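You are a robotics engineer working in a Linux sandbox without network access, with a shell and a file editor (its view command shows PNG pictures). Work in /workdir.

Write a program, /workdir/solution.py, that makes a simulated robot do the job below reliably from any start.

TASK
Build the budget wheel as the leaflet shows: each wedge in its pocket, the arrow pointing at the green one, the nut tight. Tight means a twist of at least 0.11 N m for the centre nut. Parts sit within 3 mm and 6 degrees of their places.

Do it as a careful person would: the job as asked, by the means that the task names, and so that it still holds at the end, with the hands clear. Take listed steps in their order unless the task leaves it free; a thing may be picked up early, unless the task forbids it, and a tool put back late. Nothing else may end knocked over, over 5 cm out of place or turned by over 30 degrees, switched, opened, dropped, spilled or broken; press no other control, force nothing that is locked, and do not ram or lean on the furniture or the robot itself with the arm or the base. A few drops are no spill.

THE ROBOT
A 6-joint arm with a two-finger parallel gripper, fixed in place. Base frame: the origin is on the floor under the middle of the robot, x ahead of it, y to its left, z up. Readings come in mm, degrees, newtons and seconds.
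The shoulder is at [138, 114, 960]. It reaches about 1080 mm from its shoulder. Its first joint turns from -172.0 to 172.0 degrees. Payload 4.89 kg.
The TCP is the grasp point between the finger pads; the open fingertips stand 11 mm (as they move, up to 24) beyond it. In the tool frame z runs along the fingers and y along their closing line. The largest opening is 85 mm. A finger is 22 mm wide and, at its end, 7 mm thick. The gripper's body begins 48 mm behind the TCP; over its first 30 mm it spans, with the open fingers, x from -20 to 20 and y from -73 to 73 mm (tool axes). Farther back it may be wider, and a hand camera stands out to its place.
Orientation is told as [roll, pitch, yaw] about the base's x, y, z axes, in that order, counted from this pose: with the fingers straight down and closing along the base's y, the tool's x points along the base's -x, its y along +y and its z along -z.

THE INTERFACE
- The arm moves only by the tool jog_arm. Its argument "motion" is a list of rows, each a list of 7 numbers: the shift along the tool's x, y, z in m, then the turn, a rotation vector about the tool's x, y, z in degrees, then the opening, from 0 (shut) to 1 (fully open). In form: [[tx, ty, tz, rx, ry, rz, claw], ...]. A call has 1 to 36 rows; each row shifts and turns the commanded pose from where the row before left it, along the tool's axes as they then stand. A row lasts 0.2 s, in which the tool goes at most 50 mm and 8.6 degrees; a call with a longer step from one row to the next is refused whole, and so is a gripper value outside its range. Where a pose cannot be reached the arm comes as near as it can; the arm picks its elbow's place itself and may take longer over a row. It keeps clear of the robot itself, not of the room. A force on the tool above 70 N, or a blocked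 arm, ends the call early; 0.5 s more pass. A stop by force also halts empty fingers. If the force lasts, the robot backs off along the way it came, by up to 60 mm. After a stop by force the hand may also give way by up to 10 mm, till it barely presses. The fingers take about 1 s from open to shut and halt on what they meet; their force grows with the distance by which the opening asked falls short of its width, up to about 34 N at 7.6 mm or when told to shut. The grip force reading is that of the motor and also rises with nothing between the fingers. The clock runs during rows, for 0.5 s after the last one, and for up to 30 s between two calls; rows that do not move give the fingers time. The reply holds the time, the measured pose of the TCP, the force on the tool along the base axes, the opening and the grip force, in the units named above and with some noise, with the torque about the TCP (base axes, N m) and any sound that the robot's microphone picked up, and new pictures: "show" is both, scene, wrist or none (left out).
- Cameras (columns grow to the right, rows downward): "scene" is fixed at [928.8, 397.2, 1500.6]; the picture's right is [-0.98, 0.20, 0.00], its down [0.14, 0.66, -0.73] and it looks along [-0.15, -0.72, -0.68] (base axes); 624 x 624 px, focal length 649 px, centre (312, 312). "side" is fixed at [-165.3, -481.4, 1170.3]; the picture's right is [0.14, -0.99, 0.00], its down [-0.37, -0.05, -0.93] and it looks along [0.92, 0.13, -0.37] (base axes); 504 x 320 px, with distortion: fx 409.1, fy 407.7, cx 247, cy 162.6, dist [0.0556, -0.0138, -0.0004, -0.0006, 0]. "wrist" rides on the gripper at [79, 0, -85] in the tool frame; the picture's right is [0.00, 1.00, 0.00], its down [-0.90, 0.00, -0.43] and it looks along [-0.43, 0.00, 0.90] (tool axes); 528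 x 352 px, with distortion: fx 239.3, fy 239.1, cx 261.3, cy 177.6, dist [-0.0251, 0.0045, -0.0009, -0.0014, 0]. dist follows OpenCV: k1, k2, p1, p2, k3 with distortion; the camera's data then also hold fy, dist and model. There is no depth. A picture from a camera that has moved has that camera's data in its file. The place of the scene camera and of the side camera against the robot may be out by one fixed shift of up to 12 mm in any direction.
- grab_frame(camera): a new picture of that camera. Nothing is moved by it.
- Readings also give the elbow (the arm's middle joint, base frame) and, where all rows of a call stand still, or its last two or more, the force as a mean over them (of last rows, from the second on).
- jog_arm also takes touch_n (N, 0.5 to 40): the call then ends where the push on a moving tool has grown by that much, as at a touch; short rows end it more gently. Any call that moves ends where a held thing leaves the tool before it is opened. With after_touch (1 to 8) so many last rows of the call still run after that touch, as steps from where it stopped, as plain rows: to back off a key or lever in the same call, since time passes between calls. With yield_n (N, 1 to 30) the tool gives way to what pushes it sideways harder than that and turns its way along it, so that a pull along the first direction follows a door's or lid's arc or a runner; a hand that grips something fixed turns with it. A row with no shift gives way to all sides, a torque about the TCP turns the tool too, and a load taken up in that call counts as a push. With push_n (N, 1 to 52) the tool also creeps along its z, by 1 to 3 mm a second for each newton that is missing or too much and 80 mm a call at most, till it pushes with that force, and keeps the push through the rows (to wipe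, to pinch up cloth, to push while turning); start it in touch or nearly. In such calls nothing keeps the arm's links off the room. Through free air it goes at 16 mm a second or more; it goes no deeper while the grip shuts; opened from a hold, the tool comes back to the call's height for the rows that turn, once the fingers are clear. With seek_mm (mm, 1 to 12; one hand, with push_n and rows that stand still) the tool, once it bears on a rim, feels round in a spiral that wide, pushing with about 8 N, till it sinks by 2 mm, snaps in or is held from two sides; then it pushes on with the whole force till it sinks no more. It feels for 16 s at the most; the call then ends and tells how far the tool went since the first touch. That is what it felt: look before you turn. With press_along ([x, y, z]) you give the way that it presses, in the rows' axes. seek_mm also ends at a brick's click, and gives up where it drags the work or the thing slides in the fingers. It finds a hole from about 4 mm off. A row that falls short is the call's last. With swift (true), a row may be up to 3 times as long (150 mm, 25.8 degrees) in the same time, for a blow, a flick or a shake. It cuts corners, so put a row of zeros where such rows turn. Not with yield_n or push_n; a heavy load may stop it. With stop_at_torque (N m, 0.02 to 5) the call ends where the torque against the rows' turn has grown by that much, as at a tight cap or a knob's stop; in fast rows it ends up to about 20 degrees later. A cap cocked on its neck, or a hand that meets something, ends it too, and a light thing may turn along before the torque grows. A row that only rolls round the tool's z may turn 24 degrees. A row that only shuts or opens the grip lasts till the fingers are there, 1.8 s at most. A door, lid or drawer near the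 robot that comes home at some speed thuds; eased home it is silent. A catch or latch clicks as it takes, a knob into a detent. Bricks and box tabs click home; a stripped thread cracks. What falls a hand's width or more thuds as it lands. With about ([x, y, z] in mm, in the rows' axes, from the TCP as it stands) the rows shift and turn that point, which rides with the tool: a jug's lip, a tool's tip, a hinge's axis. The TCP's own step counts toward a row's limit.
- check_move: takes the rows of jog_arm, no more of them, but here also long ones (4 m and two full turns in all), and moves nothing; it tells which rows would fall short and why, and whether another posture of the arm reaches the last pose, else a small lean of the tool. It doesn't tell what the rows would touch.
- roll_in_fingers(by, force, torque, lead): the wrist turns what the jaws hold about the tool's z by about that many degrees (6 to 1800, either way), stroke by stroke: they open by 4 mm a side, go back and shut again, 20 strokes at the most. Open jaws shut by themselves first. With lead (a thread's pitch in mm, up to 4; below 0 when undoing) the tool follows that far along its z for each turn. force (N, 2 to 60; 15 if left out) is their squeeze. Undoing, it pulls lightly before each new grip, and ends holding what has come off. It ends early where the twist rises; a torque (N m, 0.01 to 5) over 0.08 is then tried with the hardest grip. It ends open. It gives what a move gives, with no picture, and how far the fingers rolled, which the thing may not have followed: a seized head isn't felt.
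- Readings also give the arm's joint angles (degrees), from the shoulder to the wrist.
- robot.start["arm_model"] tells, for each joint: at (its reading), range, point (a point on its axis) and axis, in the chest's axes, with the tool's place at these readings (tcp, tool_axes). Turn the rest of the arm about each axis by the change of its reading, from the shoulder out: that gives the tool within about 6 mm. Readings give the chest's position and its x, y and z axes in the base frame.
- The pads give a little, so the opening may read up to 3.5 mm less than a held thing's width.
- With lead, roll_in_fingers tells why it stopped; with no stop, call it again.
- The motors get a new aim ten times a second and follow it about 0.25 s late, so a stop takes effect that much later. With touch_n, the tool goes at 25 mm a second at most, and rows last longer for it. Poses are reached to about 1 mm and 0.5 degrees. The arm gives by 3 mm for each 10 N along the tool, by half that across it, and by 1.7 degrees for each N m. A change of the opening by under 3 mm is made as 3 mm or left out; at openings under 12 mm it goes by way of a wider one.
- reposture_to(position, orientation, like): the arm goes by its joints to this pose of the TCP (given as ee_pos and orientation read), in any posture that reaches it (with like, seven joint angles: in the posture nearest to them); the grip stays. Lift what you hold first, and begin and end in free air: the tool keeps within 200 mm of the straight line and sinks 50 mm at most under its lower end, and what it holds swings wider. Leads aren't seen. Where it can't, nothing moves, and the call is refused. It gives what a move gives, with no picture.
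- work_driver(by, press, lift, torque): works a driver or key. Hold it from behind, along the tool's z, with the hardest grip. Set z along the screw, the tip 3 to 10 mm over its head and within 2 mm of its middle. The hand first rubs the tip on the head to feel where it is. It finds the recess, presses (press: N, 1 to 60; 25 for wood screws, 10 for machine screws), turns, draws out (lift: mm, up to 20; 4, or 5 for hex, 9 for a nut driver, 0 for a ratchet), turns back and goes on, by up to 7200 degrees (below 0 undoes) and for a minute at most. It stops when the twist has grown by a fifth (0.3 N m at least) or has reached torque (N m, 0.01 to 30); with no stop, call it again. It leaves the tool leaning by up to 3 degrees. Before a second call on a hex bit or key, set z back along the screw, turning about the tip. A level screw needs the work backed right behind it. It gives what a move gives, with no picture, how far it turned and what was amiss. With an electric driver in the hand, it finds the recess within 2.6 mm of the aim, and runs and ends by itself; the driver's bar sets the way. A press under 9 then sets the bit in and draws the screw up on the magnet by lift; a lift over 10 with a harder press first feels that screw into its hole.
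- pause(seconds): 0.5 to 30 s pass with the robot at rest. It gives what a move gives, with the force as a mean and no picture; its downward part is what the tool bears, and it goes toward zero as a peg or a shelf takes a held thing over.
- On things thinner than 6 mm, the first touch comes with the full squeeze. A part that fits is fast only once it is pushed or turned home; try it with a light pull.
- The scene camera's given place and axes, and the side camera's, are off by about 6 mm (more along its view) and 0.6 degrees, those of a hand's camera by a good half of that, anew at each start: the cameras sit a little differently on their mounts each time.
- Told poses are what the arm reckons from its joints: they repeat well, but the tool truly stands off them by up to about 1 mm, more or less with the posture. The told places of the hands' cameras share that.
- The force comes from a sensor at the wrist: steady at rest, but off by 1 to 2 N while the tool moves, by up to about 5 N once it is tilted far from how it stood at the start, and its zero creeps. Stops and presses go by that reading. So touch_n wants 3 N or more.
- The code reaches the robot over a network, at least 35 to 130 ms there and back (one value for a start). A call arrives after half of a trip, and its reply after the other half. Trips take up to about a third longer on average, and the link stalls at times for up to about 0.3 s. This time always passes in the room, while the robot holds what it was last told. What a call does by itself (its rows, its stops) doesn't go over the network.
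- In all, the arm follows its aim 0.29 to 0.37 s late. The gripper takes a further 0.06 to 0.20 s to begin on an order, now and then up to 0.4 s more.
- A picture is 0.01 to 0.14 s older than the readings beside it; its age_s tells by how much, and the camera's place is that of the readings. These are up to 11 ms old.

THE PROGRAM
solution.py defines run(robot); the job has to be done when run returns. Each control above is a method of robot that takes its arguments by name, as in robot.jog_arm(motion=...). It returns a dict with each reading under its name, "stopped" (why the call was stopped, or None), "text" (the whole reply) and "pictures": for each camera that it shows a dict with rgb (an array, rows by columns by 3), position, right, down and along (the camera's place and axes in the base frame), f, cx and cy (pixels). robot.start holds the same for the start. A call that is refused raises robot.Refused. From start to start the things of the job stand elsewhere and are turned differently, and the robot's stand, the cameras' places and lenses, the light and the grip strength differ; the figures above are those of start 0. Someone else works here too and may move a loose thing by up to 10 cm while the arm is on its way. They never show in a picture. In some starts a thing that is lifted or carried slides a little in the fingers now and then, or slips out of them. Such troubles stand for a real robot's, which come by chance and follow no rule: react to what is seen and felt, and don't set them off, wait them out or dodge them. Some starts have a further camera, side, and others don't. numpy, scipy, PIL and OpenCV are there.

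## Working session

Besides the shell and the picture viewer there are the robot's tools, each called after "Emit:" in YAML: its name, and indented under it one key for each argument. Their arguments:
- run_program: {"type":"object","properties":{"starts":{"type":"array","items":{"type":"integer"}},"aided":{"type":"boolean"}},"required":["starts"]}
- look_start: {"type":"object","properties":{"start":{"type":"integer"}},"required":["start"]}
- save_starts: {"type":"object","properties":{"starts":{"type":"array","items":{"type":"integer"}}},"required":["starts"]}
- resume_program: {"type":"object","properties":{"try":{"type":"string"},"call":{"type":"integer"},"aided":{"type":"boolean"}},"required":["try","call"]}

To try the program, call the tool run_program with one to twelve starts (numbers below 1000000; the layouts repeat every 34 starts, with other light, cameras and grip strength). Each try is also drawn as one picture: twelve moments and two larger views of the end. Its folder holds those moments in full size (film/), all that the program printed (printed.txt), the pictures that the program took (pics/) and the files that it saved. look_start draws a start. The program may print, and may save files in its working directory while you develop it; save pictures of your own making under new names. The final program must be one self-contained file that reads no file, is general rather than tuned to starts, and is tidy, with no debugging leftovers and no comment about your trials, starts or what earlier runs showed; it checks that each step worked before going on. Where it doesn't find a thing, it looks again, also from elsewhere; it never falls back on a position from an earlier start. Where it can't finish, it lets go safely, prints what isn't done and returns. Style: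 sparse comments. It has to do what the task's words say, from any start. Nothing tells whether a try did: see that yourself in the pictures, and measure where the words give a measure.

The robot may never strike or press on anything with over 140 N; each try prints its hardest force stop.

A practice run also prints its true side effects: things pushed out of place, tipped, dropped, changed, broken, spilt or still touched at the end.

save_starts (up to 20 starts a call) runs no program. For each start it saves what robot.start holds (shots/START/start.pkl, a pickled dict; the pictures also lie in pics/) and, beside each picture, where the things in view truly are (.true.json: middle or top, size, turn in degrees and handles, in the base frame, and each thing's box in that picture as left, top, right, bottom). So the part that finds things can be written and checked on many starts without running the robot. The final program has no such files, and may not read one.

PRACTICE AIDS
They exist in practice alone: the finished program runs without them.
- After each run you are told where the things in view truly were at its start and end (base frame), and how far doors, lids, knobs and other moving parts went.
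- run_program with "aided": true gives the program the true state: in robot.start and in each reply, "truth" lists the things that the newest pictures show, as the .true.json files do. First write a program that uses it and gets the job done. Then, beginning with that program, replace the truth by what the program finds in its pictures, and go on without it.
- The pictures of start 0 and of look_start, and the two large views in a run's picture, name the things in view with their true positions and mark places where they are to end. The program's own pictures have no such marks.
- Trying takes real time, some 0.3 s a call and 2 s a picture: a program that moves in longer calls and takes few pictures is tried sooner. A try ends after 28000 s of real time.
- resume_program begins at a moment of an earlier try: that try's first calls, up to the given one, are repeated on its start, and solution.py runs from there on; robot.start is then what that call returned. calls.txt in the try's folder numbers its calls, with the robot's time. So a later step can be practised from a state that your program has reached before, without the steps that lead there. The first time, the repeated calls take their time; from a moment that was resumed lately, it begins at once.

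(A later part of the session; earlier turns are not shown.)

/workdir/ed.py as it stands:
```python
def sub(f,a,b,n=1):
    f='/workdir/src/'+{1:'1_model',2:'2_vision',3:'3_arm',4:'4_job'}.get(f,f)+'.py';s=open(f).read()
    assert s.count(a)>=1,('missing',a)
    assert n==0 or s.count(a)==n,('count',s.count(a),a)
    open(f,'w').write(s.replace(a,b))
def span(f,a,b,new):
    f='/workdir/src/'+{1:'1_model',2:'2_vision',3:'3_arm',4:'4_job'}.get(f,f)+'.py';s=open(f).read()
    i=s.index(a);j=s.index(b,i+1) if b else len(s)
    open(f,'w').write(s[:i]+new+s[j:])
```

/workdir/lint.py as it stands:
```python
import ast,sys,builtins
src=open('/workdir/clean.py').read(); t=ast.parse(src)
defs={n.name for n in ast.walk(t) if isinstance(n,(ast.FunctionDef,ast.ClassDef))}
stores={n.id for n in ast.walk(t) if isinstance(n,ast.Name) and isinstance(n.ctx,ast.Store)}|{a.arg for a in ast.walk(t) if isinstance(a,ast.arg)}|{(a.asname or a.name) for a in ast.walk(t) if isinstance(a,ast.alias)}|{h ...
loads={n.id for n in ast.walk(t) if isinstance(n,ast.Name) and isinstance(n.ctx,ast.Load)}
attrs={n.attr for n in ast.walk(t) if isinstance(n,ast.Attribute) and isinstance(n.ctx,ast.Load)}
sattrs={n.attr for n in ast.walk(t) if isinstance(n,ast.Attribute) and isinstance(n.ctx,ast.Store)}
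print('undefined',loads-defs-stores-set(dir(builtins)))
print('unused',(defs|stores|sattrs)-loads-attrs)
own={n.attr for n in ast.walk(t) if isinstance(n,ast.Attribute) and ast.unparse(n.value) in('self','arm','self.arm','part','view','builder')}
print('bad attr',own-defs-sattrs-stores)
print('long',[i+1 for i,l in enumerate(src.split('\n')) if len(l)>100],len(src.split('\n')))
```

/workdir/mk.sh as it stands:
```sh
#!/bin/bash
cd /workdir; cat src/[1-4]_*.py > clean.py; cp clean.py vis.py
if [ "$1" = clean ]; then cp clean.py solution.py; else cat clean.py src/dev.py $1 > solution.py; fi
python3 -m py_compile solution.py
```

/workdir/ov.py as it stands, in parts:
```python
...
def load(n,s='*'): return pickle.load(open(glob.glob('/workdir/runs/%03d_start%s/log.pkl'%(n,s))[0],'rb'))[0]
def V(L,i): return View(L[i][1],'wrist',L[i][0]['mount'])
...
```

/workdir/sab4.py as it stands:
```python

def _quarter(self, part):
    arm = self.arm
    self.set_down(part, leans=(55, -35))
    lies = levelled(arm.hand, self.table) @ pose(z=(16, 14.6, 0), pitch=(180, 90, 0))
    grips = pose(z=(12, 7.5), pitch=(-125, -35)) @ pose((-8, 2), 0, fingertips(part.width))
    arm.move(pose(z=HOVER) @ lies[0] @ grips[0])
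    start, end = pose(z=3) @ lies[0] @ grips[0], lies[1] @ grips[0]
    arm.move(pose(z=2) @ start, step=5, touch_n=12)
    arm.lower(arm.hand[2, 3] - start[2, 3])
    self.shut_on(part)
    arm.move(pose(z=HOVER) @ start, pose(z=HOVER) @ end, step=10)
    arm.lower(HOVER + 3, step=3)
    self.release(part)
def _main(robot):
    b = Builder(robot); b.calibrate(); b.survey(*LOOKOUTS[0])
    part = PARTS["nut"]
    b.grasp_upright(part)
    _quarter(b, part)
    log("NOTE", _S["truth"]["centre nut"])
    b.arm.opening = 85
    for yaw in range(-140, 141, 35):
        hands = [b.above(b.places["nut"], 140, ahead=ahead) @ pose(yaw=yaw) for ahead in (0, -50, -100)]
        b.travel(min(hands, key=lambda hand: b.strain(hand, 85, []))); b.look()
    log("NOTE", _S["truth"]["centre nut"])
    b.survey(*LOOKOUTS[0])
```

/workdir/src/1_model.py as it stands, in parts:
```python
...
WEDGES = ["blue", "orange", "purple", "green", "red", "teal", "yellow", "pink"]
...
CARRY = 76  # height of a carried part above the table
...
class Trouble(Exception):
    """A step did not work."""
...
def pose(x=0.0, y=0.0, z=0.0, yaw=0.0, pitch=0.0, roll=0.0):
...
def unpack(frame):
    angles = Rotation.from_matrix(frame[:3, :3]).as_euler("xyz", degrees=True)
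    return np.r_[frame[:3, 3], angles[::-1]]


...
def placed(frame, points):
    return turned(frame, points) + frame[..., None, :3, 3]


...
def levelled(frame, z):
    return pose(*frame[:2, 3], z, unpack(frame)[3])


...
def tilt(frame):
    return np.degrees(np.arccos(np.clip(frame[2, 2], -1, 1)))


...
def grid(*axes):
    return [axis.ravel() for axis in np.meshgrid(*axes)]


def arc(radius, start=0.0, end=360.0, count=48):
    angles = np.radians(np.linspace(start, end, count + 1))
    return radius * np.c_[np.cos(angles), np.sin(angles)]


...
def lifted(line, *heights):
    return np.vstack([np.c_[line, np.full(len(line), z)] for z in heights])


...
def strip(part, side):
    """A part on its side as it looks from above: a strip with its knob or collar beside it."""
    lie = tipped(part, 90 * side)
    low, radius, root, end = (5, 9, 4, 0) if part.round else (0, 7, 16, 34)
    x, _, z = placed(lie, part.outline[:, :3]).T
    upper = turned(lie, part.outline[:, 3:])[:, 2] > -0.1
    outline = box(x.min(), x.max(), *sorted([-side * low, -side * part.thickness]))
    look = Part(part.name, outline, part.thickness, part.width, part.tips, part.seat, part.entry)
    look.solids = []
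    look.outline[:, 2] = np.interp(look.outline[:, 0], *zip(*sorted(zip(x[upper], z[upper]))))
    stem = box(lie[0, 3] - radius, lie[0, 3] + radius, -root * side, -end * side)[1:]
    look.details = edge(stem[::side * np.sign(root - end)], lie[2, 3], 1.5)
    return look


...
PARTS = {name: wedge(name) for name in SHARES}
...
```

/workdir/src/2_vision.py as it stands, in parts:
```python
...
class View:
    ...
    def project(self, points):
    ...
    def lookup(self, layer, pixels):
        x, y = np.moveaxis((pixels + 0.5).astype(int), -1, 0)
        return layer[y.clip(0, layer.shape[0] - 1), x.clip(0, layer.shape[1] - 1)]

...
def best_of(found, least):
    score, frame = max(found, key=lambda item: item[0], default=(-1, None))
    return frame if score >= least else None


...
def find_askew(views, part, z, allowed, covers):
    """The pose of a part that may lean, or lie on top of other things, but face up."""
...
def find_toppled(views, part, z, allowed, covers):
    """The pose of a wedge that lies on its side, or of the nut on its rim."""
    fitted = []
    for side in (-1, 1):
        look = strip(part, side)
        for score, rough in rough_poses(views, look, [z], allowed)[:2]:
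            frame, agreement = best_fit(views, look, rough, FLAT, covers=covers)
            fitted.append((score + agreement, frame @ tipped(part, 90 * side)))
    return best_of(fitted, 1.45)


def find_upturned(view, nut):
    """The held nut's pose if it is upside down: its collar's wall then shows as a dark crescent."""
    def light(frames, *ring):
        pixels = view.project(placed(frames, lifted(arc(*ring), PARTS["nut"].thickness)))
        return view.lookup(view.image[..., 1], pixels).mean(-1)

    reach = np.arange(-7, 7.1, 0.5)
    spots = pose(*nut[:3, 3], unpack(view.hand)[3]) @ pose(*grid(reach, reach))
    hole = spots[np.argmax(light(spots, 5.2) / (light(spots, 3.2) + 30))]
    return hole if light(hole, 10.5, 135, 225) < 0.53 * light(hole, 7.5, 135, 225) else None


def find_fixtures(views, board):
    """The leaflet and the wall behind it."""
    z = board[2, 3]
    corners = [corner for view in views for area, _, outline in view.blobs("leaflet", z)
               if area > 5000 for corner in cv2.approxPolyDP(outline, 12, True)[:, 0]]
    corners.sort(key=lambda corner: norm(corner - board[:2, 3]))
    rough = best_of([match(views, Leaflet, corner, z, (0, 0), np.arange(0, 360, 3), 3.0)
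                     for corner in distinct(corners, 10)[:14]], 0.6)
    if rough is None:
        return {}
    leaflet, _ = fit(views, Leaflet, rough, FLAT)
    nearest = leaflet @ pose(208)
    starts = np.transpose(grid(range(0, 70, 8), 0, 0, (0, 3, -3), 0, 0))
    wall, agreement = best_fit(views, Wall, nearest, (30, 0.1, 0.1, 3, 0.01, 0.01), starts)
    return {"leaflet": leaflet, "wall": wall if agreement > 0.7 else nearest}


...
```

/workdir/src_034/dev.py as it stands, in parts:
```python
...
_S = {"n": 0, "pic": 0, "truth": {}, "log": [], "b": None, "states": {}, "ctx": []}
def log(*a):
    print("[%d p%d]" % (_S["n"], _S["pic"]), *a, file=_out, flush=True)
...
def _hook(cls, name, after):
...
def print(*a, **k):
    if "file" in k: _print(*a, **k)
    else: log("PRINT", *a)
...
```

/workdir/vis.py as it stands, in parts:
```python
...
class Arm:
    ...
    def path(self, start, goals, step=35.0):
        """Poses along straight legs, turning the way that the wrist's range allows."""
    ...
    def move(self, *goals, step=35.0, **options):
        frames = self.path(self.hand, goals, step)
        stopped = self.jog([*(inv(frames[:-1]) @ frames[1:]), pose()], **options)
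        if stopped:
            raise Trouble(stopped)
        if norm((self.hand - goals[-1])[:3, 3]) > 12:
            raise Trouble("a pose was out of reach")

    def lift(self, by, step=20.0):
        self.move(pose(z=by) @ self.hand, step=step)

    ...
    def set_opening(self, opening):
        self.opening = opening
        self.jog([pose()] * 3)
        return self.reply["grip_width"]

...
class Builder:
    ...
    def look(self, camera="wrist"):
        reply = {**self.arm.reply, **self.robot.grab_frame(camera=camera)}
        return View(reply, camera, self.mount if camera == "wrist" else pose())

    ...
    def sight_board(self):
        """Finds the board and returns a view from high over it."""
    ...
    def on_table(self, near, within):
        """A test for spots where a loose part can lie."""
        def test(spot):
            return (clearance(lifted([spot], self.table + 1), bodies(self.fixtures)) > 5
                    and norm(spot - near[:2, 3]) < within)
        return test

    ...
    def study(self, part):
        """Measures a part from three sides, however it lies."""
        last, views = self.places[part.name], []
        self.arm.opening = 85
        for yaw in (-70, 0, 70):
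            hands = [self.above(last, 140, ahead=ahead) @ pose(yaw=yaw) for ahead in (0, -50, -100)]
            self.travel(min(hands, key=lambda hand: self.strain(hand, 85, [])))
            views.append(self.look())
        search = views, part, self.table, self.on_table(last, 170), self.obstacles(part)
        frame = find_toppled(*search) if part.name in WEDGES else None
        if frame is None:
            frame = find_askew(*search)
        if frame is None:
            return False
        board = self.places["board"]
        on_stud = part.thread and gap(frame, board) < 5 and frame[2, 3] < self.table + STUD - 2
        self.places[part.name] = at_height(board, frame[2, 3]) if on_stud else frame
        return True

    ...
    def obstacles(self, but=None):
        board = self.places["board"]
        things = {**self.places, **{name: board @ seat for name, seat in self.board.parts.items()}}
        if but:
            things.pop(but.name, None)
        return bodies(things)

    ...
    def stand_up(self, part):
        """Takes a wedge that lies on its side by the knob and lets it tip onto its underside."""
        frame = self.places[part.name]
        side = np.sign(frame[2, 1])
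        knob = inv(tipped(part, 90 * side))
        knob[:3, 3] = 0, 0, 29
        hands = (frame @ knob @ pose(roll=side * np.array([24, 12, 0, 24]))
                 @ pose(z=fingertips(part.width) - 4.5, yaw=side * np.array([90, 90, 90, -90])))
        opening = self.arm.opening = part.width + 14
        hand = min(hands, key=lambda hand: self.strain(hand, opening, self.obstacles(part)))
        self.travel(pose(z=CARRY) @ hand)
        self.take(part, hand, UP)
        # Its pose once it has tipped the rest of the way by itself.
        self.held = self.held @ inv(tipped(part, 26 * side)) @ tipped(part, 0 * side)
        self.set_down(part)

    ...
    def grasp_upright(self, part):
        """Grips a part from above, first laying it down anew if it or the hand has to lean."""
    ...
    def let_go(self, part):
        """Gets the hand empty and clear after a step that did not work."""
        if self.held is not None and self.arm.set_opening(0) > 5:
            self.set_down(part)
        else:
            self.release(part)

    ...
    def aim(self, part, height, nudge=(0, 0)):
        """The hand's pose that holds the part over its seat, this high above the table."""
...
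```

View /workdir/v/a.png

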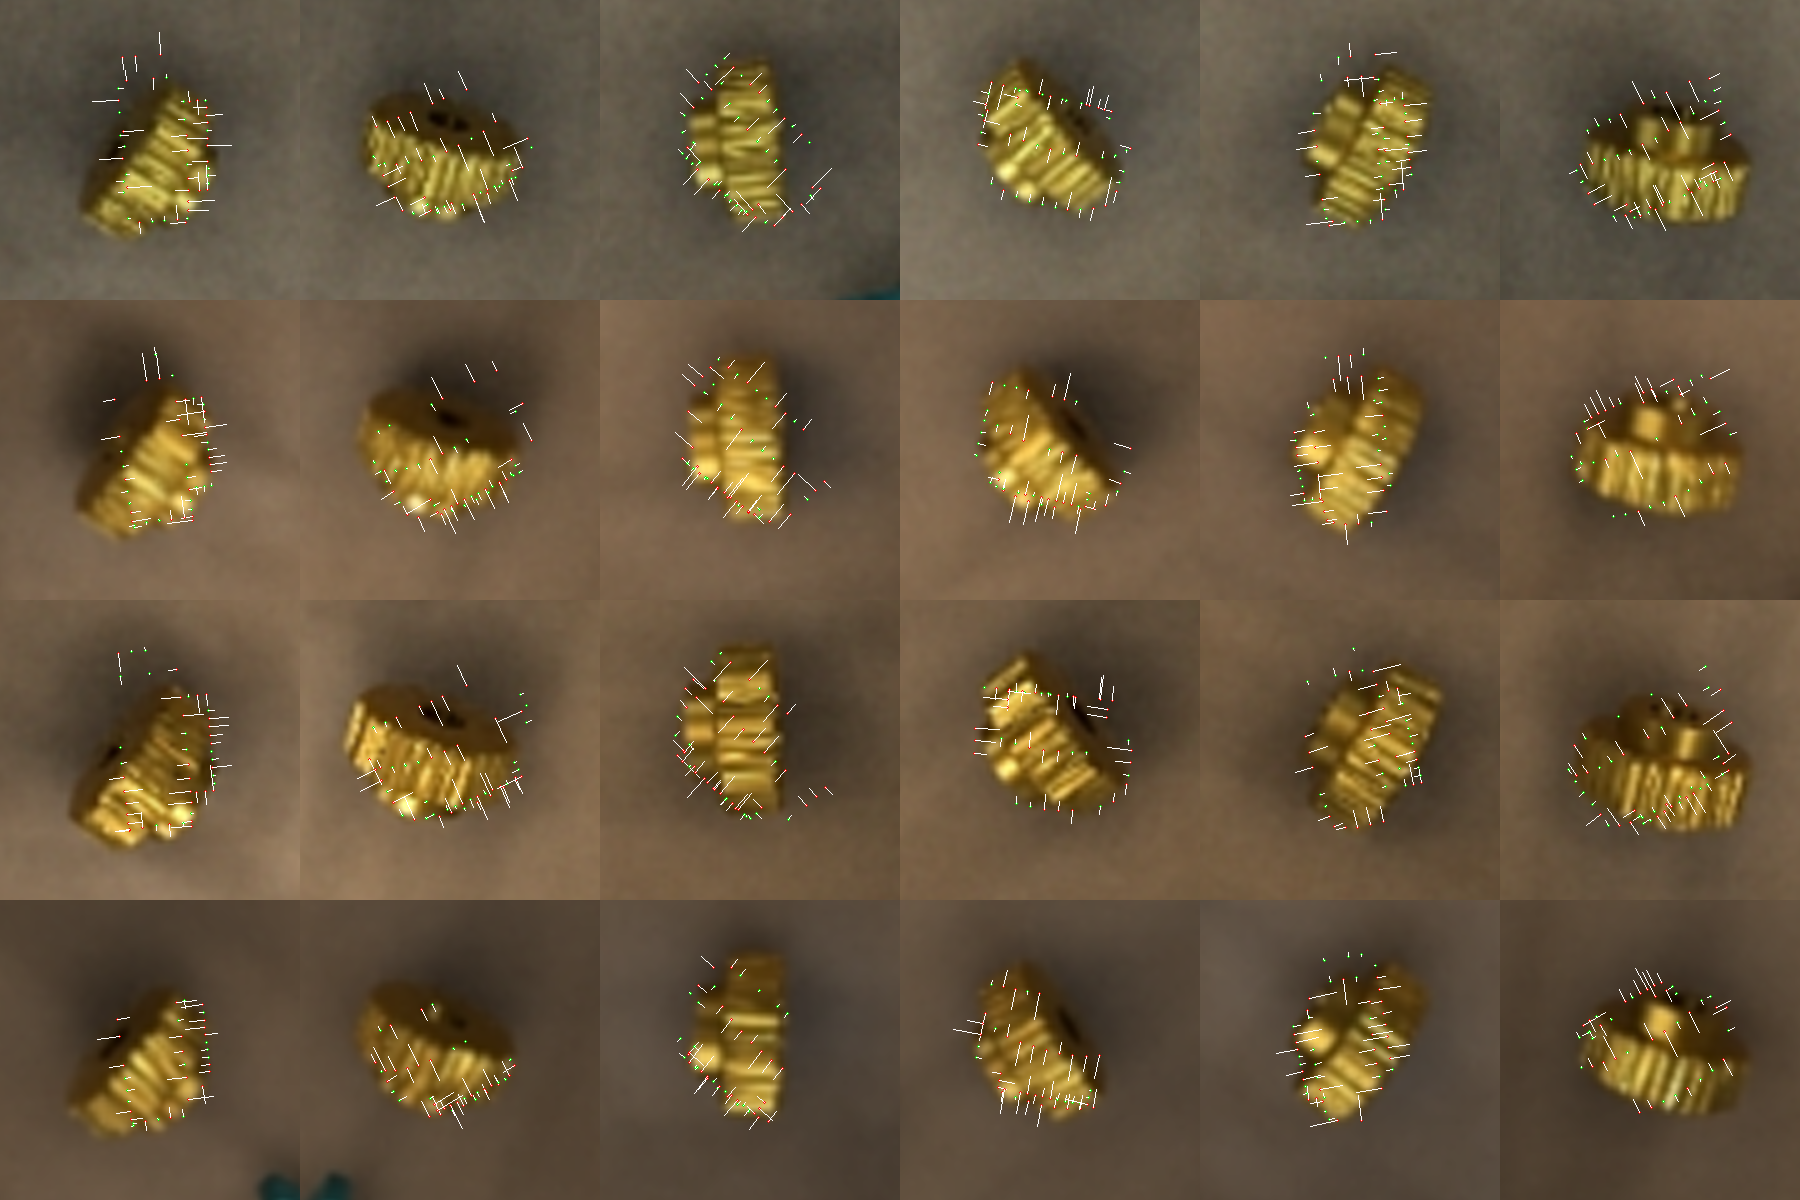

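```bash
cd /workdir && ./py - <<'EOF'
from ed import *
sub(1,"    look.solids = []\n","    look.solids, look.round = [], False\n")
EOF
./mk.sh; sed -i 's/^        ask=find_askew.*/        ask=None/' brim.py; time ./py brim.py
```

```text
424309 0 [1.58 1.56 1.45 1.4 ] [0.82 0.76] [ 0.64 -1.01  0.08] 49 140.0 askew None
424309 1 [1.56 1.55 1.47 1.44] [0.8  0.76] [ 0.46 -0.83  0.21] 50 140.0 askew None
424309 2 [1.57 1.57 1.49 1.46] [0.81 0.76] [ 0.75 -1.05  0.1 ] 49 140.0 askew None
424309 3 [1.5  1.49 1.46 1.46] [0.8 0.7] [ 0.65 -0.61  0.53] 51 140.0 askew None
424309 4 [1.58 1.58 1.49 1.46] [0.8  0.78] [ 0.61 -0.99  0.44] 50 140.0 askew None
survey [  3.05   1.84 -13.79]
11236 0 [1.47 1.45 1.42 1.39] [0.83 0.63] [ 3.46  3.71 -1.23] -139 130.0 askew None
11236 1 [1.54 1.5  1.46 1.46] [0.78 0.76] [-0.14  0.63 -1.21] 40 130.0 askew None
11236 2 [1.56 1.55 1.53 1.52] [0.81 0.76] [ 3.76  3.53 -1.2 ] -137 130.0 askew None
11236 3 [1.44 1.43 1.42 1.39] [0.76 0.69] [ 0.15  0.15 -1.36] 41 130.0 askew None
11236 4 [1.51 1.47 1.47 1.43] [0.77 0.73] [ 3.59  3.65 -1.15] -137 130.0 askew None
survey [  4.02   0.28 -15.56]
451419 0 [1.51 1.49 1.41 1.38] [0.8  0.71] [-0.22 -1.42  0.5 ] 41 -50.0 askew None
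451419 1 [1.44 1.42 1.38 1.36] [0.78 0.66] [ 0.76 -1.95  0.53] 44 -50.0 askew None
451419 2 [1.55 1.53 1.52 1.47] [0.81 0.74] [-1.22 -0.51  0.5 ] 41 -50.0 askew None
451419 3 [1.36 1.35 1.35 1.34] [0.76 0.6 ] [4.16 1.8  0.71] -143 -50.0 askew None
451419 4 [1.56 1.51 1.48 1.43] [0.77 0.8 ] [-1.12 -0.69  0.58] 40 -50.0 askew None
survey [  4.02   2.65 -13.46]
73519 0 [1.5  1.48 1.47 1.4 ] [0.81 0.69] [-1.13  0.02 -1.  ] 39 -50.0 askew None
73519 1 [1.4  1.35 1.33 1.3 ] [0.82 0.59] [-15.47 101.63  -1.04] 155 -50.0 askew None
73519 2 [1.35 1.35 1.34 1.24] [0.86 0.48] [-16.5   99.53  -0.62] 155 -50.0 askew None
73519 3 [1.34 1.29 1.28 1.28] [0.81 0.52] [-16.26 100.59  -0.28] 153 -50.0 askew None
73519 4 [1.31 1.22 1.21 1.19] [0.79 0.52] [-16.18 100.24  -0.52] 155 -50.0 askew None
survey [  2.51  -3.43 -15.24]
flipped [1.46 0.86 0.6 ]
flipped [1.37 0.83 0.54]
flipped [1.42 0.84 0.58]
real	1m36.464s
user	1m36.441s
sys	0m0.387s
```

View /workdir/v/a.png

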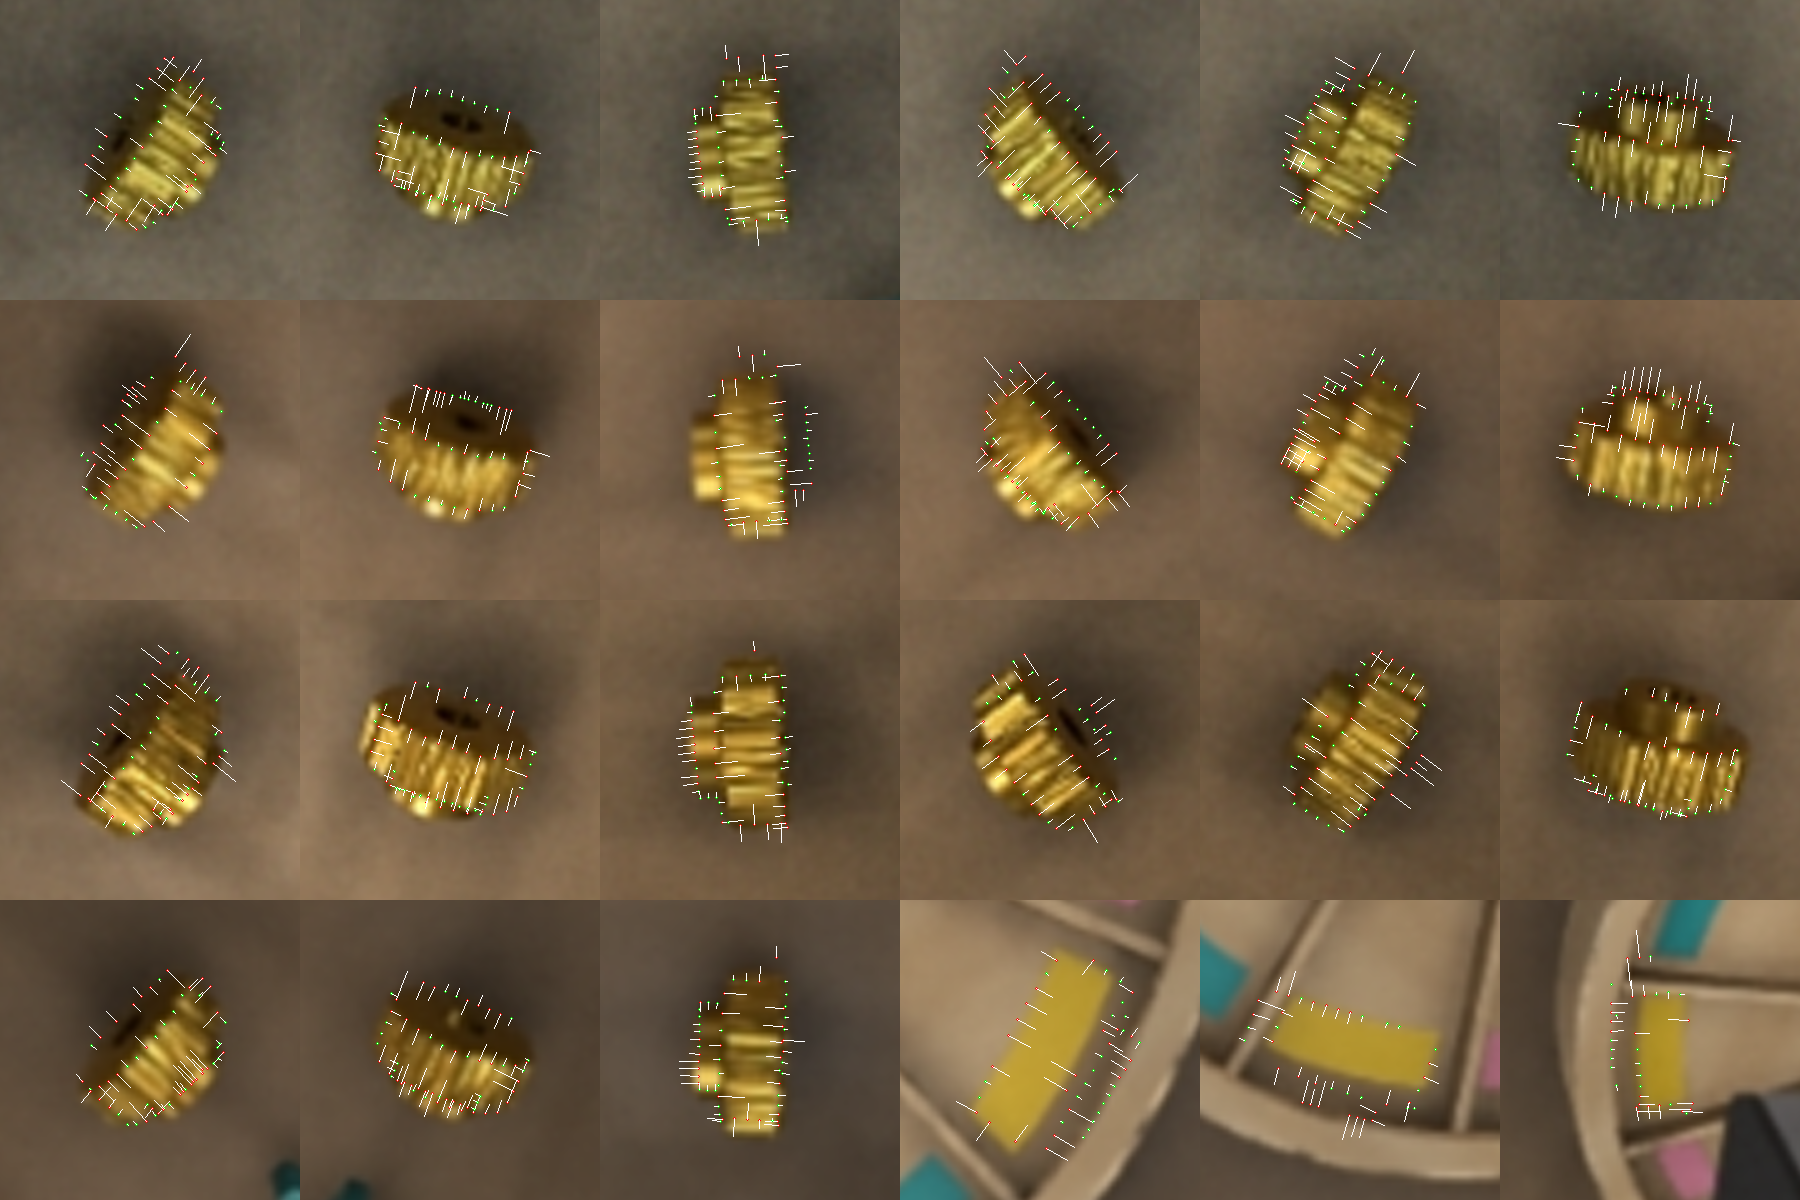

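```bash
cd /workdir && ./py - <<'EOF'
from ed import *
sub(2,"    return best_of(fitted, 1.45)\n","    return best_of(fitted, 0.85 + part.least)\n")
span(2,"def find_upturned(","def find_fixtures(",'''def shine(view, nuts, *ring):
    """The brightness along a ring on the nut's top, for each pose."""
    pixels = view.project(placed(nuts, lifted(arc(*ring), PARTS["nut"].thickness)))
    return view.lookup(view.image[..., 1], pixels).mean(-1) + 1


def find_anyhow(views, part, *search):
    """The pose of a part that lies flat, askew or on its side."""
    frame = find_toppled(views, part, *search) if part.name in WEDGES else None
    if frame is None:
        frame = find_askew(views, part, *search)
    if part.name == "nut":
        hole = frame is not None and np.median(
            [shine(view, frame, 2.5) / shine(view, frame, 6.5) for view in views]) < 0.55
        on_rim = None if hole else find_toppled(views, part, *search)
        return frame if on_rim is None else on_rim
    return frame


def find_upturned(view, nut):
    """The held nut's pose if it is upside down: its collar's wall then shows as a dark crescent."""
    reach = np.arange(-7, 7.1, 0.5)
    spots = pose(*nut[:3, 3], unpack(view.hand)[3]) @ pose(*grid(reach, reach))
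    nut = spots[np.argmax(shine(view, spots, 5.2) / (shine(view, spots, 3.2) + 30))]
    wall, top = (shine(view, nut, radius, 135, 225) for radius in (10.5, 7.5))
    return nut if wall < 0.53 * top else None


''')
sub(4,'''        search = views, part, self.table, self.on_table(last, 170), self.obstacles(part)
        frame = find_toppled(*search) if part.name in WEDGES else None
        if frame is None:
            frame = find_askew(*search)
''','''        frame = find_anyhow(views, part, self.table, self.on_table(last, 170), self.obstacles(part))
''')
sub(4,'"""Takes a wedge that lies on its side by the knob and lets it tip onto its underside."""','"""Takes a part that lies on its side by the knob or rim and lets it tip down flat."""')
sub(4,"knob[:3, 3] = 0, 0, 29","knob[:3, 3] = 0, 0, part.solids[-1].corners[:, 2].max() - 5")
EOF
./mk.sh; cat > brim2.py <<'EOF'
from ov import *
import multiprocessing as mp, rp
part=PARTS['nut']
def ratio(vs,f): return np.array([shine(v,f,2.5)/shine(v,f,6.5) for v in vs])
def one(a):
    run,s,idx=a
    L=load(run,s); idx=[i%len(L) for i in idx]
    vs=[V(L,i) for i in idx]
    t=[t for t in L[idx[0]][1]['truth'] if t['name']=='centre nut'][0]
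    al=lambda p: norm(p-np.array(t['centre'][:2]))<80
    f=find_askew(vs,part,L[idx[0]][0]['table'],al,())
    g=find_anyhow(vs,part,L[idx[0]][0]['table'],al,())
    return s,t['tilt'],None if f is None else ratio(vs,f),None if g is None else (round(tilt(g)),(g@pose(z=8))[:3,3]-t['centre'])
if __name__=='__main__':
    J=[(36,s,[-14+k+j for j in (0,2,4)]) for s in (424309, 11236, 451419, 73519) for k in (0,1,2,3)]+[(35,205889,[i,i+1,i+2]) for i in (19,24,29)]
    with mp.Pool(2) as p:
        for r in p.map(one,J): print(*r)
EOF
time ./py brim2.py; ./py lint.py
```

```text
424309 90 [1.01 0.89 1.31] (90, array([ 0.64, -1.01,  0.08]))
424309 90 [1.05 1.14 1.4 ] (90, array([ 0.46, -0.83,  0.21]))
424309 90 [0.91 1.3  1.03] (90, array([ 0.75, -1.05,  0.1 ]))
424309 90 None (90, array([ 0.65, -0.61,  0.53]))
11236 90 [1.03 0.73 1.17] (90, array([ 3.46,  3.71, -1.23]))
11236 90 [0.71 0.98 1.3 ] (90, array([-0.14,  0.63, -1.21]))
11236 90 [0.76 1.19 1.24] (90, array([ 3.76,  3.53, -1.2 ]))
11236 90 None (90, array([ 0.15,  0.15, -1.36]))
451419 90 [0.9  0.86 1.47] (90, array([-0.22, -1.42,  0.5 ]))
451419 90 [1.23 0.99 1.16] (90, array([ 0.76, -1.95,  0.53]))
451419 90 None (90, array([-1.22, -0.51,  0.5 ]))
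451419 90 None (90, array([4.16, 1.8 , 0.71]))
73519 90 None (90, array([-1.13,  0.02, -1.  ]))
73519 90 None (90, array([-0.14, -1.08, -0.43]))
73519 90 None (90, array([-1.56,  0.33, -0.27]))
73519 90 None (90, array([-0.49, -0.53, -0.26]))
205889 180 [0.16 0.16 0.17] (0, array([0.47, 0.4 , 0.3 ]))
205889 180 [0.5  0.24 0.15] (6, array([-0.04,  0.27, -3.41]))
205889 180 [0.14 0.08 0.12] (0, array([-0.07, -0.36,  0.3 ]))
undefined set()
unused {'__init__', '_', 'run'}
bad attr set()
long [] 1406
real	3m28.129s
user	6m32.348s
sys	0m6.254s
```

```bash
cd /workdir && ./py - <<'EOF'
from ed import *
sub(2,"for view in views]) < 0.55","for view in views]) < 0.6")
EOF
ls runs/*/log.pkl | tail -n 45 | cut -d/ -f2 | tr '\n' ' '; cat sab.py; cat sab2.py
```

```text
015_start5 015_start8 015_start9 016_start15 016_start16 016_start17 017_start18 017_start19 017_start20 017_start22 017_start23 017_start24 017_start25 017_start26 017_start27 017_start28 018_start10 018_start11 018_start17 018_start25 018_start29 018_start30 018_start31 018_start32 018_start33 018_start7 019_start31 021_start60331 021_start7010 021_start9023 022_start60331 023_start60331 024_start60331 025_start60331 026_start1 026_start12 026_start6 028_start60331 033_start481726 035_start205889 035_start424309 036_start11236 036_start424309 036_start451419 036_start73519 
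_rng = np.random.default_rng()
_dropped = set()
_travel = Builder.travel
def _t(self, goal, part=None):
    if part and part.name not in _dropped and "insert:" + part.name in _S["ctx"]:
        _dropped.add(part.name)
        fr = self.arm.path(self.arm.hand, [goal], 28)
        k = int(_rng.integers(max(1, len(fr) // 4), len(fr)))
        self.arm.move(fr[k]); self.arm.opening = part.width + 12
        self.arm.jog([pose()] * 2)
        log("NOTE sabotage", part.name, k, len(fr))
        raise Trouble("sabotage")
    return _travel(self, goal, part)
Builder.travel = _t
_fp = Builder.fit_part
class _Skip(Exception): pass
_loc = Builder.locate
def _l(self, part):
    _S["tries"] += 1
    if _S["tries"] > 7: raise _Skip()
    return _loc(self, part)
Builder.locate = _l
_sv = Builder.survey
def _s(self, *a):
    if _S["ctx"]:
        _S["tries"] += 3
        if _S["tries"] > 7: raise _Skip()
    return _sv(self, *a)
Builder.survey = _s
def _f(self, part):
    _S["tries"] = 0
    try: _fp(self, part)
    except _Skip: log("NOTE skipped", part.name, _S["truth"].get(_N.get(part.name, part.name + " wedge")))
Builder.fit_part = _f
Builder.empty_pockets = (lambda f: lambda s: [] if f(s) else [])(Builder.empty_pockets)

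_rng = np.random.default_rng()
def _topple(b, part):
    side = float(_rng.choice([-1, 1]))
    b.locate(part, False)
    frame = b.places[part.name]
    L = inv(tipped(part.name, 90 * side)); L[:3, 3] = 0, 0, 28
    grips = L @ pose(roll=side * 50) @ pose(z=fingertips(14) - 3, yaw=side * np.array([90.]))
    grip = grips[0]
    c = b.strain(frame @ grip, 28, b.obstacles(part)) + max(0, b.arm.slack(frame @ grip) - 560)
    if c > 20:
        side = -side
        L = inv(tipped(part.name, 90 * side)); L[:3, 3] = 0, 0, 28
        grip = L @ pose(roll=side * 50) @ pose(z=fingertips(14) - 3, yaw=side * 90.)
        if b.strain(frame @ grip, 28, b.obstacles(part)) + max(0, b.arm.slack(frame @ grip) - 560) > 20: return False
    b.arm.opening = 28
    b.travel(pose(z=CARRY) @ frame @ grip)
    b.take(part, frame @ grip, UP)
    b.held = b.held @ inv(tipped(part.name, 77 * side)) @ tipped(part.name, 0 * side)
    b.set_down(part)
    b.places[part.name] = pose(z=40) @ b.places[part.name]
    b.look()
    log("NOTE toppled", side, _S["truth"][part.name + " wedge"])
    return True
def _fw(self):
    for name in ("pink", "yellow", "teal", "purple"):
        try: ok = _topple(self, PARTS[name])
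        except Trouble as e:
            log("NOTE topple failed", e); self.let_go(PARTS[name]); ok = True
        if ok:
            self.fit_part(PARTS[name])
            log("NOTE done", name, _S["truth"][name + " wedge"])
    raise Trouble("end of test")
Builder.fit_wedges = _fw
```

```bash
cd /workdir && ./py - <<'EOF'
s=open('sab4.py').read()
s=s[:s.index('def _main')]+'''
_rng = np.random.default_rng()
_fu = find_upturned
def find_upturned(view, nut):
    r = _fu(view, nut); log("NOTE collar", r is not None, _S["truth"]["centre nut"]["tilt"]); return r
_hook(Builder, "turn_over", lambda s, r, n, p: ("NOTE", _S["truth"]["centre nut"]["tilt"]))
_hook(Builder, "stand_up", lambda s, r, n, p: ("NOTE", _S["truth"]["centre nut"]["tilt"]))
_fp = Builder.fit_part
def _f(self, part):
    if part.name == "nut":
        for k in range(4):
            for a in range(4):
                try:
                    if k or a: self.let_go(part); self.sight_board()
                    self.grasp_upright(part); break
                except Trouble as e: log("NOTE retry", e)
            else: log("NOTE gave up"); raise Trouble("gave up")
            try:
                if k == 0: _quarter(self, part)
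                else:
                    self.arm.lift(CARRY)
                    fr = self.arm.path(self.arm.hand, [self.aim(part, CARRY + 2)], 28)
                    j = int(_rng.integers(1, len(fr)))
                    self.arm.opening = part.width + 12
                    self.held = None
                    self.arm.opening = 0; self.arm.move(fr[j] @ pose(pitch=_rng.uniform(-25, 25)))
                    self.places["nut"] = levelled(self.arm.hand, self.table + 70)
                    self.arm.set_opening(45)
            except Trouble as e: log("NOTE sabotage failed", e)
            self.look(); log("NOTE dropped", k, _S["truth"]["centre nut"]["centre"], _S["truth"]["centre nut"]["tilt"])
        self.let_go(part); self.sight_board()
    _fp(self, part)
    if part.name == "nut": log("NOTE end", _S["truth"]["centre nut"])
Builder.fit_part = _f
'''
open('sab5.py','w').write(s)
EOF
./mk.sh sab5.py
```

```text
(no output)
```

Emit:
run_program:
  starts: [424309,11236,205889,73519]
  aided: true

```text
start 424309: the program ran to its end; ended at 1490 s after 597 calls; force stops 0; side effects: none; picture: runs/037_start424309/film.png
truly, at the start (base frame, mm): round budget board middle [663.0, -256.0, 772.0], turned -145.0 degrees; blue wedge middle [596.0, -664.0, 757.0], turned -141.0 degrees; orange wedge middle [827.0, -135.0, 757.0], turned 37.0 degrees; purple wedge middle [494.0, -382.0, 757.0], turned -139.0 degrees; green wedge middle [410.0, -549.0, 757.0], turned 110.0 degrees; red wedge middle [888.0, -27.0, 757.0], turned 64.0 degrees; teal wedge middle [728.0, -426.0, 757.0], turned 44.0 degrees; yellow wedge middle [758.0, -59.0, 757.0], turned 53.0 degrees; pink wedge middle [385.0, -433.0, 757.0], turned 35.0 degrees;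 hub disc middle [831.0, 51.0, 745.0], turned 56.0 degrees; pointer arrow middle [530.0, -518.0, 745.0], turned 18.0 degrees; centre nut middle [808.0, -475.0, 748.0], turned -57.0 degrees
truly, at the end (base frame, mm): round budget board middle [663.0, -255.0, 772.0], turned -145.0 degrees; blue wedge middle [703.0, -215.0, 775.0], turned 46.0 degrees; orange wedge middle [631.0, -209.0, 775.0], turned 125.0 degrees; purple wedge middle [608.0, -248.0, 775.0], turned 172.0 degrees; green wedge middle [617.0, -288.0, 775.0], turned -145.0 degrees; red wedge middle [656.0, -312.0, 775.0], turned -98.0 degrees; teal wedge middle [690.0, -305.0, 775.0], turned -62.0 degrees; yellow wedge middle [710.0, -288.0, 775.0], turned -35.0 degrees; pink wedge middle [718.0, -268.0, 775.0], turned -13.0 degrees; hub disc middle [664.0, -256.0, 777.0], turned 31.0 degrees; pointer arrow middle [651.0, -263.0, 787.0], turned -146.0 degrees; centre nut middle [663.0, -255.0, 800.0], turned 1.0 degrees; wheel leaflet middle [1070.0, -172.0, 873.0], turned -135.0 degrees

start 11236: the program ran to its end; ended at 1135 s after 470 calls; force stops 0; side effects: none; picture: runs/037_start11236/film.png
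truly, at the start (base frame, mm): round budget board middle [636.0, -424.0, 772.0], turned -135.0 degrees; blue wedge middle [511.0, -751.0, 757.0], turned -129.0 degrees; orange wedge middle [858.0, -191.0, 757.0], turned -84.0 degrees; purple wedge middle [410.0, -434.0, 757.0], turned -153.0 degrees; green wedge middle [410.0, -636.0, 757.0], turned 70.0 degrees; red wedge middle [764.0, -104.0, 757.0], turned 119.0 degrees; teal wedge middle [576.0, -646.0, 757.0], turned 169.0 degrees; yellow wedge middle [737.0, -229.0, 757.0], turned -59.0 degrees; pink wedge middle [336.0, -588.0, 757.0], turned 41.0 degrees; hub disc middle [959.0, -86.0, 745.0], turned 72.0 degrees; pointer arrow middle [475.0, -546.0, 745.0], turned 153.0 degrees; centre nut middle [702.0, -645.0, 748.0], turned -116.0 degrees
truly, at the end (base frame, mm): round budget board middle [636.0, -424.0, 772.0], turned -135.0 degrees; blue wedge middle [668.0, -377.0, 775.0], turned 56.0 degrees; orange wedge middle [596.0, -384.0, 775.0], turned 135.0 degrees; purple wedge middle [580.0, -425.0, 775.0], turned -178.0 degrees; green wedge middle [597.0, -464.0, 775.0], turned -135.0 degrees; red wedge middle [638.0, -480.0, 775.0], turned -88.0 degrees; teal wedge middle [671.0, -468.0, 775.0], turned -52.0 degrees; yellow wedge middle [687.0, -448.0, 775.0], turned -25.0 degrees; pink wedge middle [693.0, -427.0, 775.0], turned -3.0 degrees; hub disc middle [636.0, -424.0, 777.0], turned 35.0 degrees; pointer arrow middle [626.0, -434.0, 787.0], turned -134.0 degrees; centre nut middle [636.0, -424.0, 800.0], turned 173.0 degrees; wheel leaflet middle [1000.0, -314.0, 873.0], turned -135.0 degrees
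truly, parts that move: third window handle turns from 0 (shut) to 90 (open) degrees: 0 at the start, 0 to 0 on the way, 0 at the end

start 205889: the program ran to its end; ended at 1538 s after 691 calls; force stops 0; side effects: none; picture: runs/037_start205889/film.png
truly, at the start (base frame, mm): round budget board middle [604.0, -319.0, 772.0], turned -139.0 degrees; blue wedge middle [518.0, -693.0, 757.0], turned -150.0 degrees; orange wedge middle [764.0, -168.0, 757.0], turned 61.0 degrees; purple wedge middle [430.0, -409.0, 757.0], turned -48.0 degrees; green wedge middle [375.0, -536.0, 757.0], turned -76.0 degrees; red wedge middle [847.0, -21.0, 757.0], turned 60.0 degrees; teal wedge middle [569.0, -535.0, 757.0], turned 112.0 degrees; yellow wedge middle [688.0, -81.0, 757.0], turned -106.0 degrees; pink wedge middle [273.0, -478.0, 757.0], turned -113.0 degrees; hub disc middle [958.0, -68.0, 745.0], turned -73.0 degrees; pointer arrow middle [506.0, -463.0, 745.0], turned -141.0 degrees; centre nut middle [665.0, -473.0, 748.0], turned -6.0 degrees
truly, at the end (base frame, mm): round budget board middle [605.0, -320.0, 772.0], turned -138.0 degrees; blue wedge middle [639.0, -275.0, 775.0], turned 53.0 degrees; orange wedge middle [567.0, -278.0, 775.0], turned 132.0 degrees; purple wedge middle [549.0, -319.0, 775.0], turned 179.0 degrees; green wedge middle [563.0, -358.0, 775.0], turned -138.0 degrees; red wedge middle [603.0, -376.0, 775.0], turned -92.0 degrees; teal wedge middle [637.0, -366.0, 775.0], turned -55.0 degrees; yellow wedge middle [654.0, -347.0, 775.0], turned -29.0 degrees; pink wedge middle [661.0, -326.0, 775.0], turned -7.0 degrees; hub disc middle [604.0, -320.0, 777.0], turned -105.0 degrees; pointer arrow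 middle [594.0, -330.0, 787.0], turned -137.0 degrees; centre nut middle [589.0, -363.0, 786.0], turned -80.0 degrees; wheel leaflet middle [996.0, -246.0, 873.0], turned -135.0 degrees

start 73519: the program ran to its end; ended at 1102 s after 449 calls; force stops 0; side effects: none; picture: runs/037_start73519/film.png
truly, at the start (base frame, mm): round budget board middle [552.0, -317.0, 772.0], turned -135.0 degrees; blue wedge middle [555.0, -621.0, 757.0], turned 45.0 degrees; orange wedge middle [736.0, -194.0, 757.0], turned 42.0 degrees; purple wedge middle [374.0, -371.0, 757.0], turned 160.0 degrees; green wedge middle [384.0, -570.0, 757.0], turned 86.0 degrees; red wedge middle [747.0, -10.0, 757.0], turned 78.0 degrees; teal wedge middle [585.0, -502.0, 757.0], turned -140.0 degrees; yellow wedge middle [619.0, -114.0, 757.0], turned -175.0 degrees; pink wedge middle [235.0, -479.0, 757.0], turned 54.0 degrees; hub disc middle [897.0, -36.0, 745.0], turned 152.0 degrees; pointer arrow middle [465.0, -463.0, 745.0], turned 35.0 degrees; centre nut middle [706.0, -492.0, 748.0], turned -26.0 degrees
truly, at the end (base frame, mm): round budget board middle [552.0, -316.0, 772.0], turned -135.0 degrees; blue wedge middle [583.0, -269.0, 775.0], turned 56.0 degrees; orange wedge middle [511.0, -276.0, 775.0], turned 136.0 degrees; purple wedge middle [495.0, -318.0, 775.0], turned -178.0 degrees; green wedge middle [513.0, -357.0, 775.0], turned -135.0 degrees; red wedge middle [554.0, -372.0, 775.0], turned -88.0 degrees; teal wedge middle [586.0, -360.0, 775.0], turned -52.0 degrees; yellow wedge middle [603.0, -340.0, 775.0], turned -25.0 degrees; pink wedge middle [608.0, -319.0, 775.0], turned -3.0 degrees; hub disc middle [551.0, -316.0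, 777.0], turned 117.0 degrees; pointer arrow middle [542.0, -326.0, 787.0], turned -134.0 degrees; centre nut middle [552.0, -316.0, 800.0], turned 108.0 degrees; wheel leaflet middle [969.0, -208.0, 873.0], turned -136.0 degrees
truly, parts that move: third window handle turns from 0 (shut) to 90 (open) degrees: 0 at the start, 0 to 0 on the way, 0 at the end
```

```bash
cd /workdir && for d in runs/037*; do echo $d; grep -E "NOTE|TROUBLE|PRINT|Error|!!" $d/out.txt | cut -c1-150; done
```

```text
runs/037_start11236
[291 p80] NOTE collar False 0
[305 p81] NOTE dropped 0 [615.0, -621.0, 754.0] 90
[326 p86] stand_up NOTE 0
[334 p89] NOTE collar False 0
[335 p89]   !! ['stopped in row 5: the held thing left the tool; the commanded pose is now the measured one']
[335 p89] NOTE sabotage failed it slipped out of the fingers
[336 p90] NOTE dropped 1 [614.0, -613.0, 755.0] 90
[356 p94] stand_up NOTE 0
[364 p97] NOTE collar False 0
[368 p98] NOTE dropped 2 [629.0, -505.0, 826.0] 19
[385 p104] NOTE collar True 180
[405 p104] turn_over NOTE 0
[413 p107] NOTE collar False 0
[417 p108] NOTE dropped 3 [624.0, -485.0, 780.0] 0
[433 p114] NOTE collar False 0
[460 p116]   !! ['stopped: the twist at the wrist rose to the torque asked for']
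[462 p116]   !! ['stopped: the twist at the wrist rose to the torque asked for']
[469 p118] NOTE end {'name': 'centre nut', 'centre': [636.0, -424.0, 800.0], 'size': [30.0, 30.0, 16.0], 'yaw': 173.0, 'tilt': 0, 'foot_top_z': [792.0
[470 p118] PRINT The wheel is built and its nut is tight.
runs/037_start205889
[59 p20]   !! ['stopped in row 5: the held thing left the tool; the commanded pose is now the measured one']
[59 p20] TROUBLE ['fit_part:orange', 'insert:orange'] it slipped out of the fingers
[59 p20] PRINT orange: it slipped out of the fingers
[293 p83] NOTE collar False 0
[307 p84] NOTE dropped 0 [657.0, -480.0, 755.0] 90
[328 p89] stand_up NOTE 0
[337 p92] NOTE collar False 0
[341 p93] NOTE dropped 1 [620.0, -456.0, 748.0] 0
[358 p99] NOTE collar False 0
[359 p99]   !! ['stopped in row 5: the held thing left the tool; the commanded pose is now the measured one']
[359 p99] NOTE sabotage failed it slipped out of the fingers
[360 p100] NOTE dropped 2 [620.0, -456.0, 748.0] 0
[378 p106] NOTE collar True 180
[398 p106] turn_over NOTE 0
[406 p109] NOTE collar False 0
[410 p110] NOTE dropped 3 [591.0, -359.0, 787.0] 90
[442 p123] TROUBLE ['fit_part:nut', 'take:nut'] the fingers met something
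[442 p123] PRINT nut: the fingers met something
[474 p136] TROUBLE ['fit_part:nut', 'take:nut'] the fingers met something
[474 p136] PRINT nut: the fingers met something
[490 p141] TROUBLE ['fit_part:nut', 'take:nut'] the fingers met something
[490 p141] PRINT nut: the fingers met something
[515 p151] TROUBLE ['fit_part:nut', 'take:nut'] the fingers met something
[515 p151] PRINT nut: the fingers met something
[531 p156] TROUBLE ['fit_part:nut', 'take:nut'] the grip missed
[531 p156] PRINT nut: the grip missed
[615 p197] TROUBLE ['fit_part:nut', 'approach:nut'] it was not found where it can be gripped
[615 p197] PRINT nut: it was not found where it can be gripped
[689 p233] TROUBLE ['fit_part:nut', 'approach:nut'] it was not found where it can be gripped
[689 p233] PRINT nut: it was not found where it can be gripped
[691 p233] TROUBLE ['fit_part:nut'] nut could not be fitted
[691 p233] PRINT Stopped: nut could not be fitted
[691 p233] PRINT Not fitted: nut
runs/037_start424309
[299 p83] NOTE collar False 0
[301 p83]   !! ['stopped in row 8: the held thing left the tool; the commanded pose is now the measured one']
[301 p83] TROUBLE ['set_down:nut'] it slipped out of the fingers
[301 p83] NOTE sabotage failed it slipped out of the fingers
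[302 p84] NOTE dropped 0 [752.0, -488.0, 748.0] 180
[338 p95] NOTE collar True 180
[339 p95]   !! ['stopped in row 4: the held thing left the tool; the commanded pose is now the measured one']
[339 p95] TROUBLE ['turn_over:nut', 'set_down:nut'] it slipped out of the fingers
[339 p95] NOTE retry it slipped out of the fingers
[357 p100]   !! ['stopped in row 6: the held thing left the tool; the commanded pose is now the measured one']
[357 p100] TROUBLE ['set_down:nut'] it slipped out of the fingers
[357 p100] NOTE retry it slipped out of the fingers
[375 p106] NOTE collar True 180
[376 p106]   !! ['stopped in row 5: the held thing left the tool; the commanded pose is now the measured one']
[376 p106] TROUBLE ['turn_over:nut', 'set_down:nut'] it slipped out of the fingers
[376 p106] NOTE retry it slipped out of the fingers
[394 p112] NOTE collar True 180
[414 p112] turn_over NOTE 0
[422 p115] NOTE collar False 0
[426 p116] NOTE dropped 1 [683.0, -353.0, 827.0] 17
[442 p122] NOTE collar True 180
[462 p122] turn_over NOTE 0
[470 p125] NOTE collar False 0
[473 p125]   !! ['heard: thud']
[474 p126] NOTE dropped 2 [614.0, -370.0, 748.0] 0
[490 p132] NOTE collar False 0
[494 p133] NOTE dropped 3 [651.0, -309.0, 788.0] 137
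[511 p139] NOTE collar False 137
[517 p141] TROUBLE ['fit_part:nut', 'insert:nut'] it is not where it was gripped
[517 p141] PRINT nut: it is not where it was gripped
[540 p148] NOTE collar True 180
[560 p148] turn_over NOTE 0
[568 p151] NOTE collar False 0
[586 p153]   !! ['stopped: the twist at the wrist rose to the torque asked for']
[589 p153]   !! ['stopped: the twist at the wrist rose to the torque asked for']
[596 p155] NOTE end {'name': 'centre nut', 'centre': [663.0, -255.0, 800.0], 'size': [30.0, 30.0, 16.0], 'yaw': 1.0, 'tilt': 0, 'foot_top_z': [792.0, 
[597 p155] PRINT The wheel is built and its nut is tight.
runs/037_start73519
[276 p80] NOTE collar False 0
[290 p81] NOTE dropped 0 [623.0, -474.0, 755.0] 90
[311 p86] stand_up NOTE 0
[319 p89] NOTE collar False 0
[323 p90] NOTE dropped 1 [577.0, -361.0, 780.0] 0
[339 p96] NOTE collar False 0
[343 p97] NOTE dropped 2 [584.0, -359.0, 780.0] 180
[359 p103] NOTE collar True 180
[379 p103] turn_over NOTE 0
[387 p106] NOTE collar False 0
[391 p107] NOTE dropped 3 [614.0, -542.0, 748.0] 0
[408 p113] NOTE collar False 0
[438 p115]   !! ['stopped: the twist at the wrist rose to the torque asked for']
[441 p115]   !! ['stopped: the twist at the wrist rose to the torque asked for']
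[448 p117] NOTE end {'name': 'centre nut', 'centre': [552.0, -316.0, 800.0], 'size': [30.0, 30.0, 16.0], 'yaw': 108.0, 'tilt': 0, 'foot_top_z': [792.0
[449 p117] PRINT The wheel is built and its nut is tight.
```

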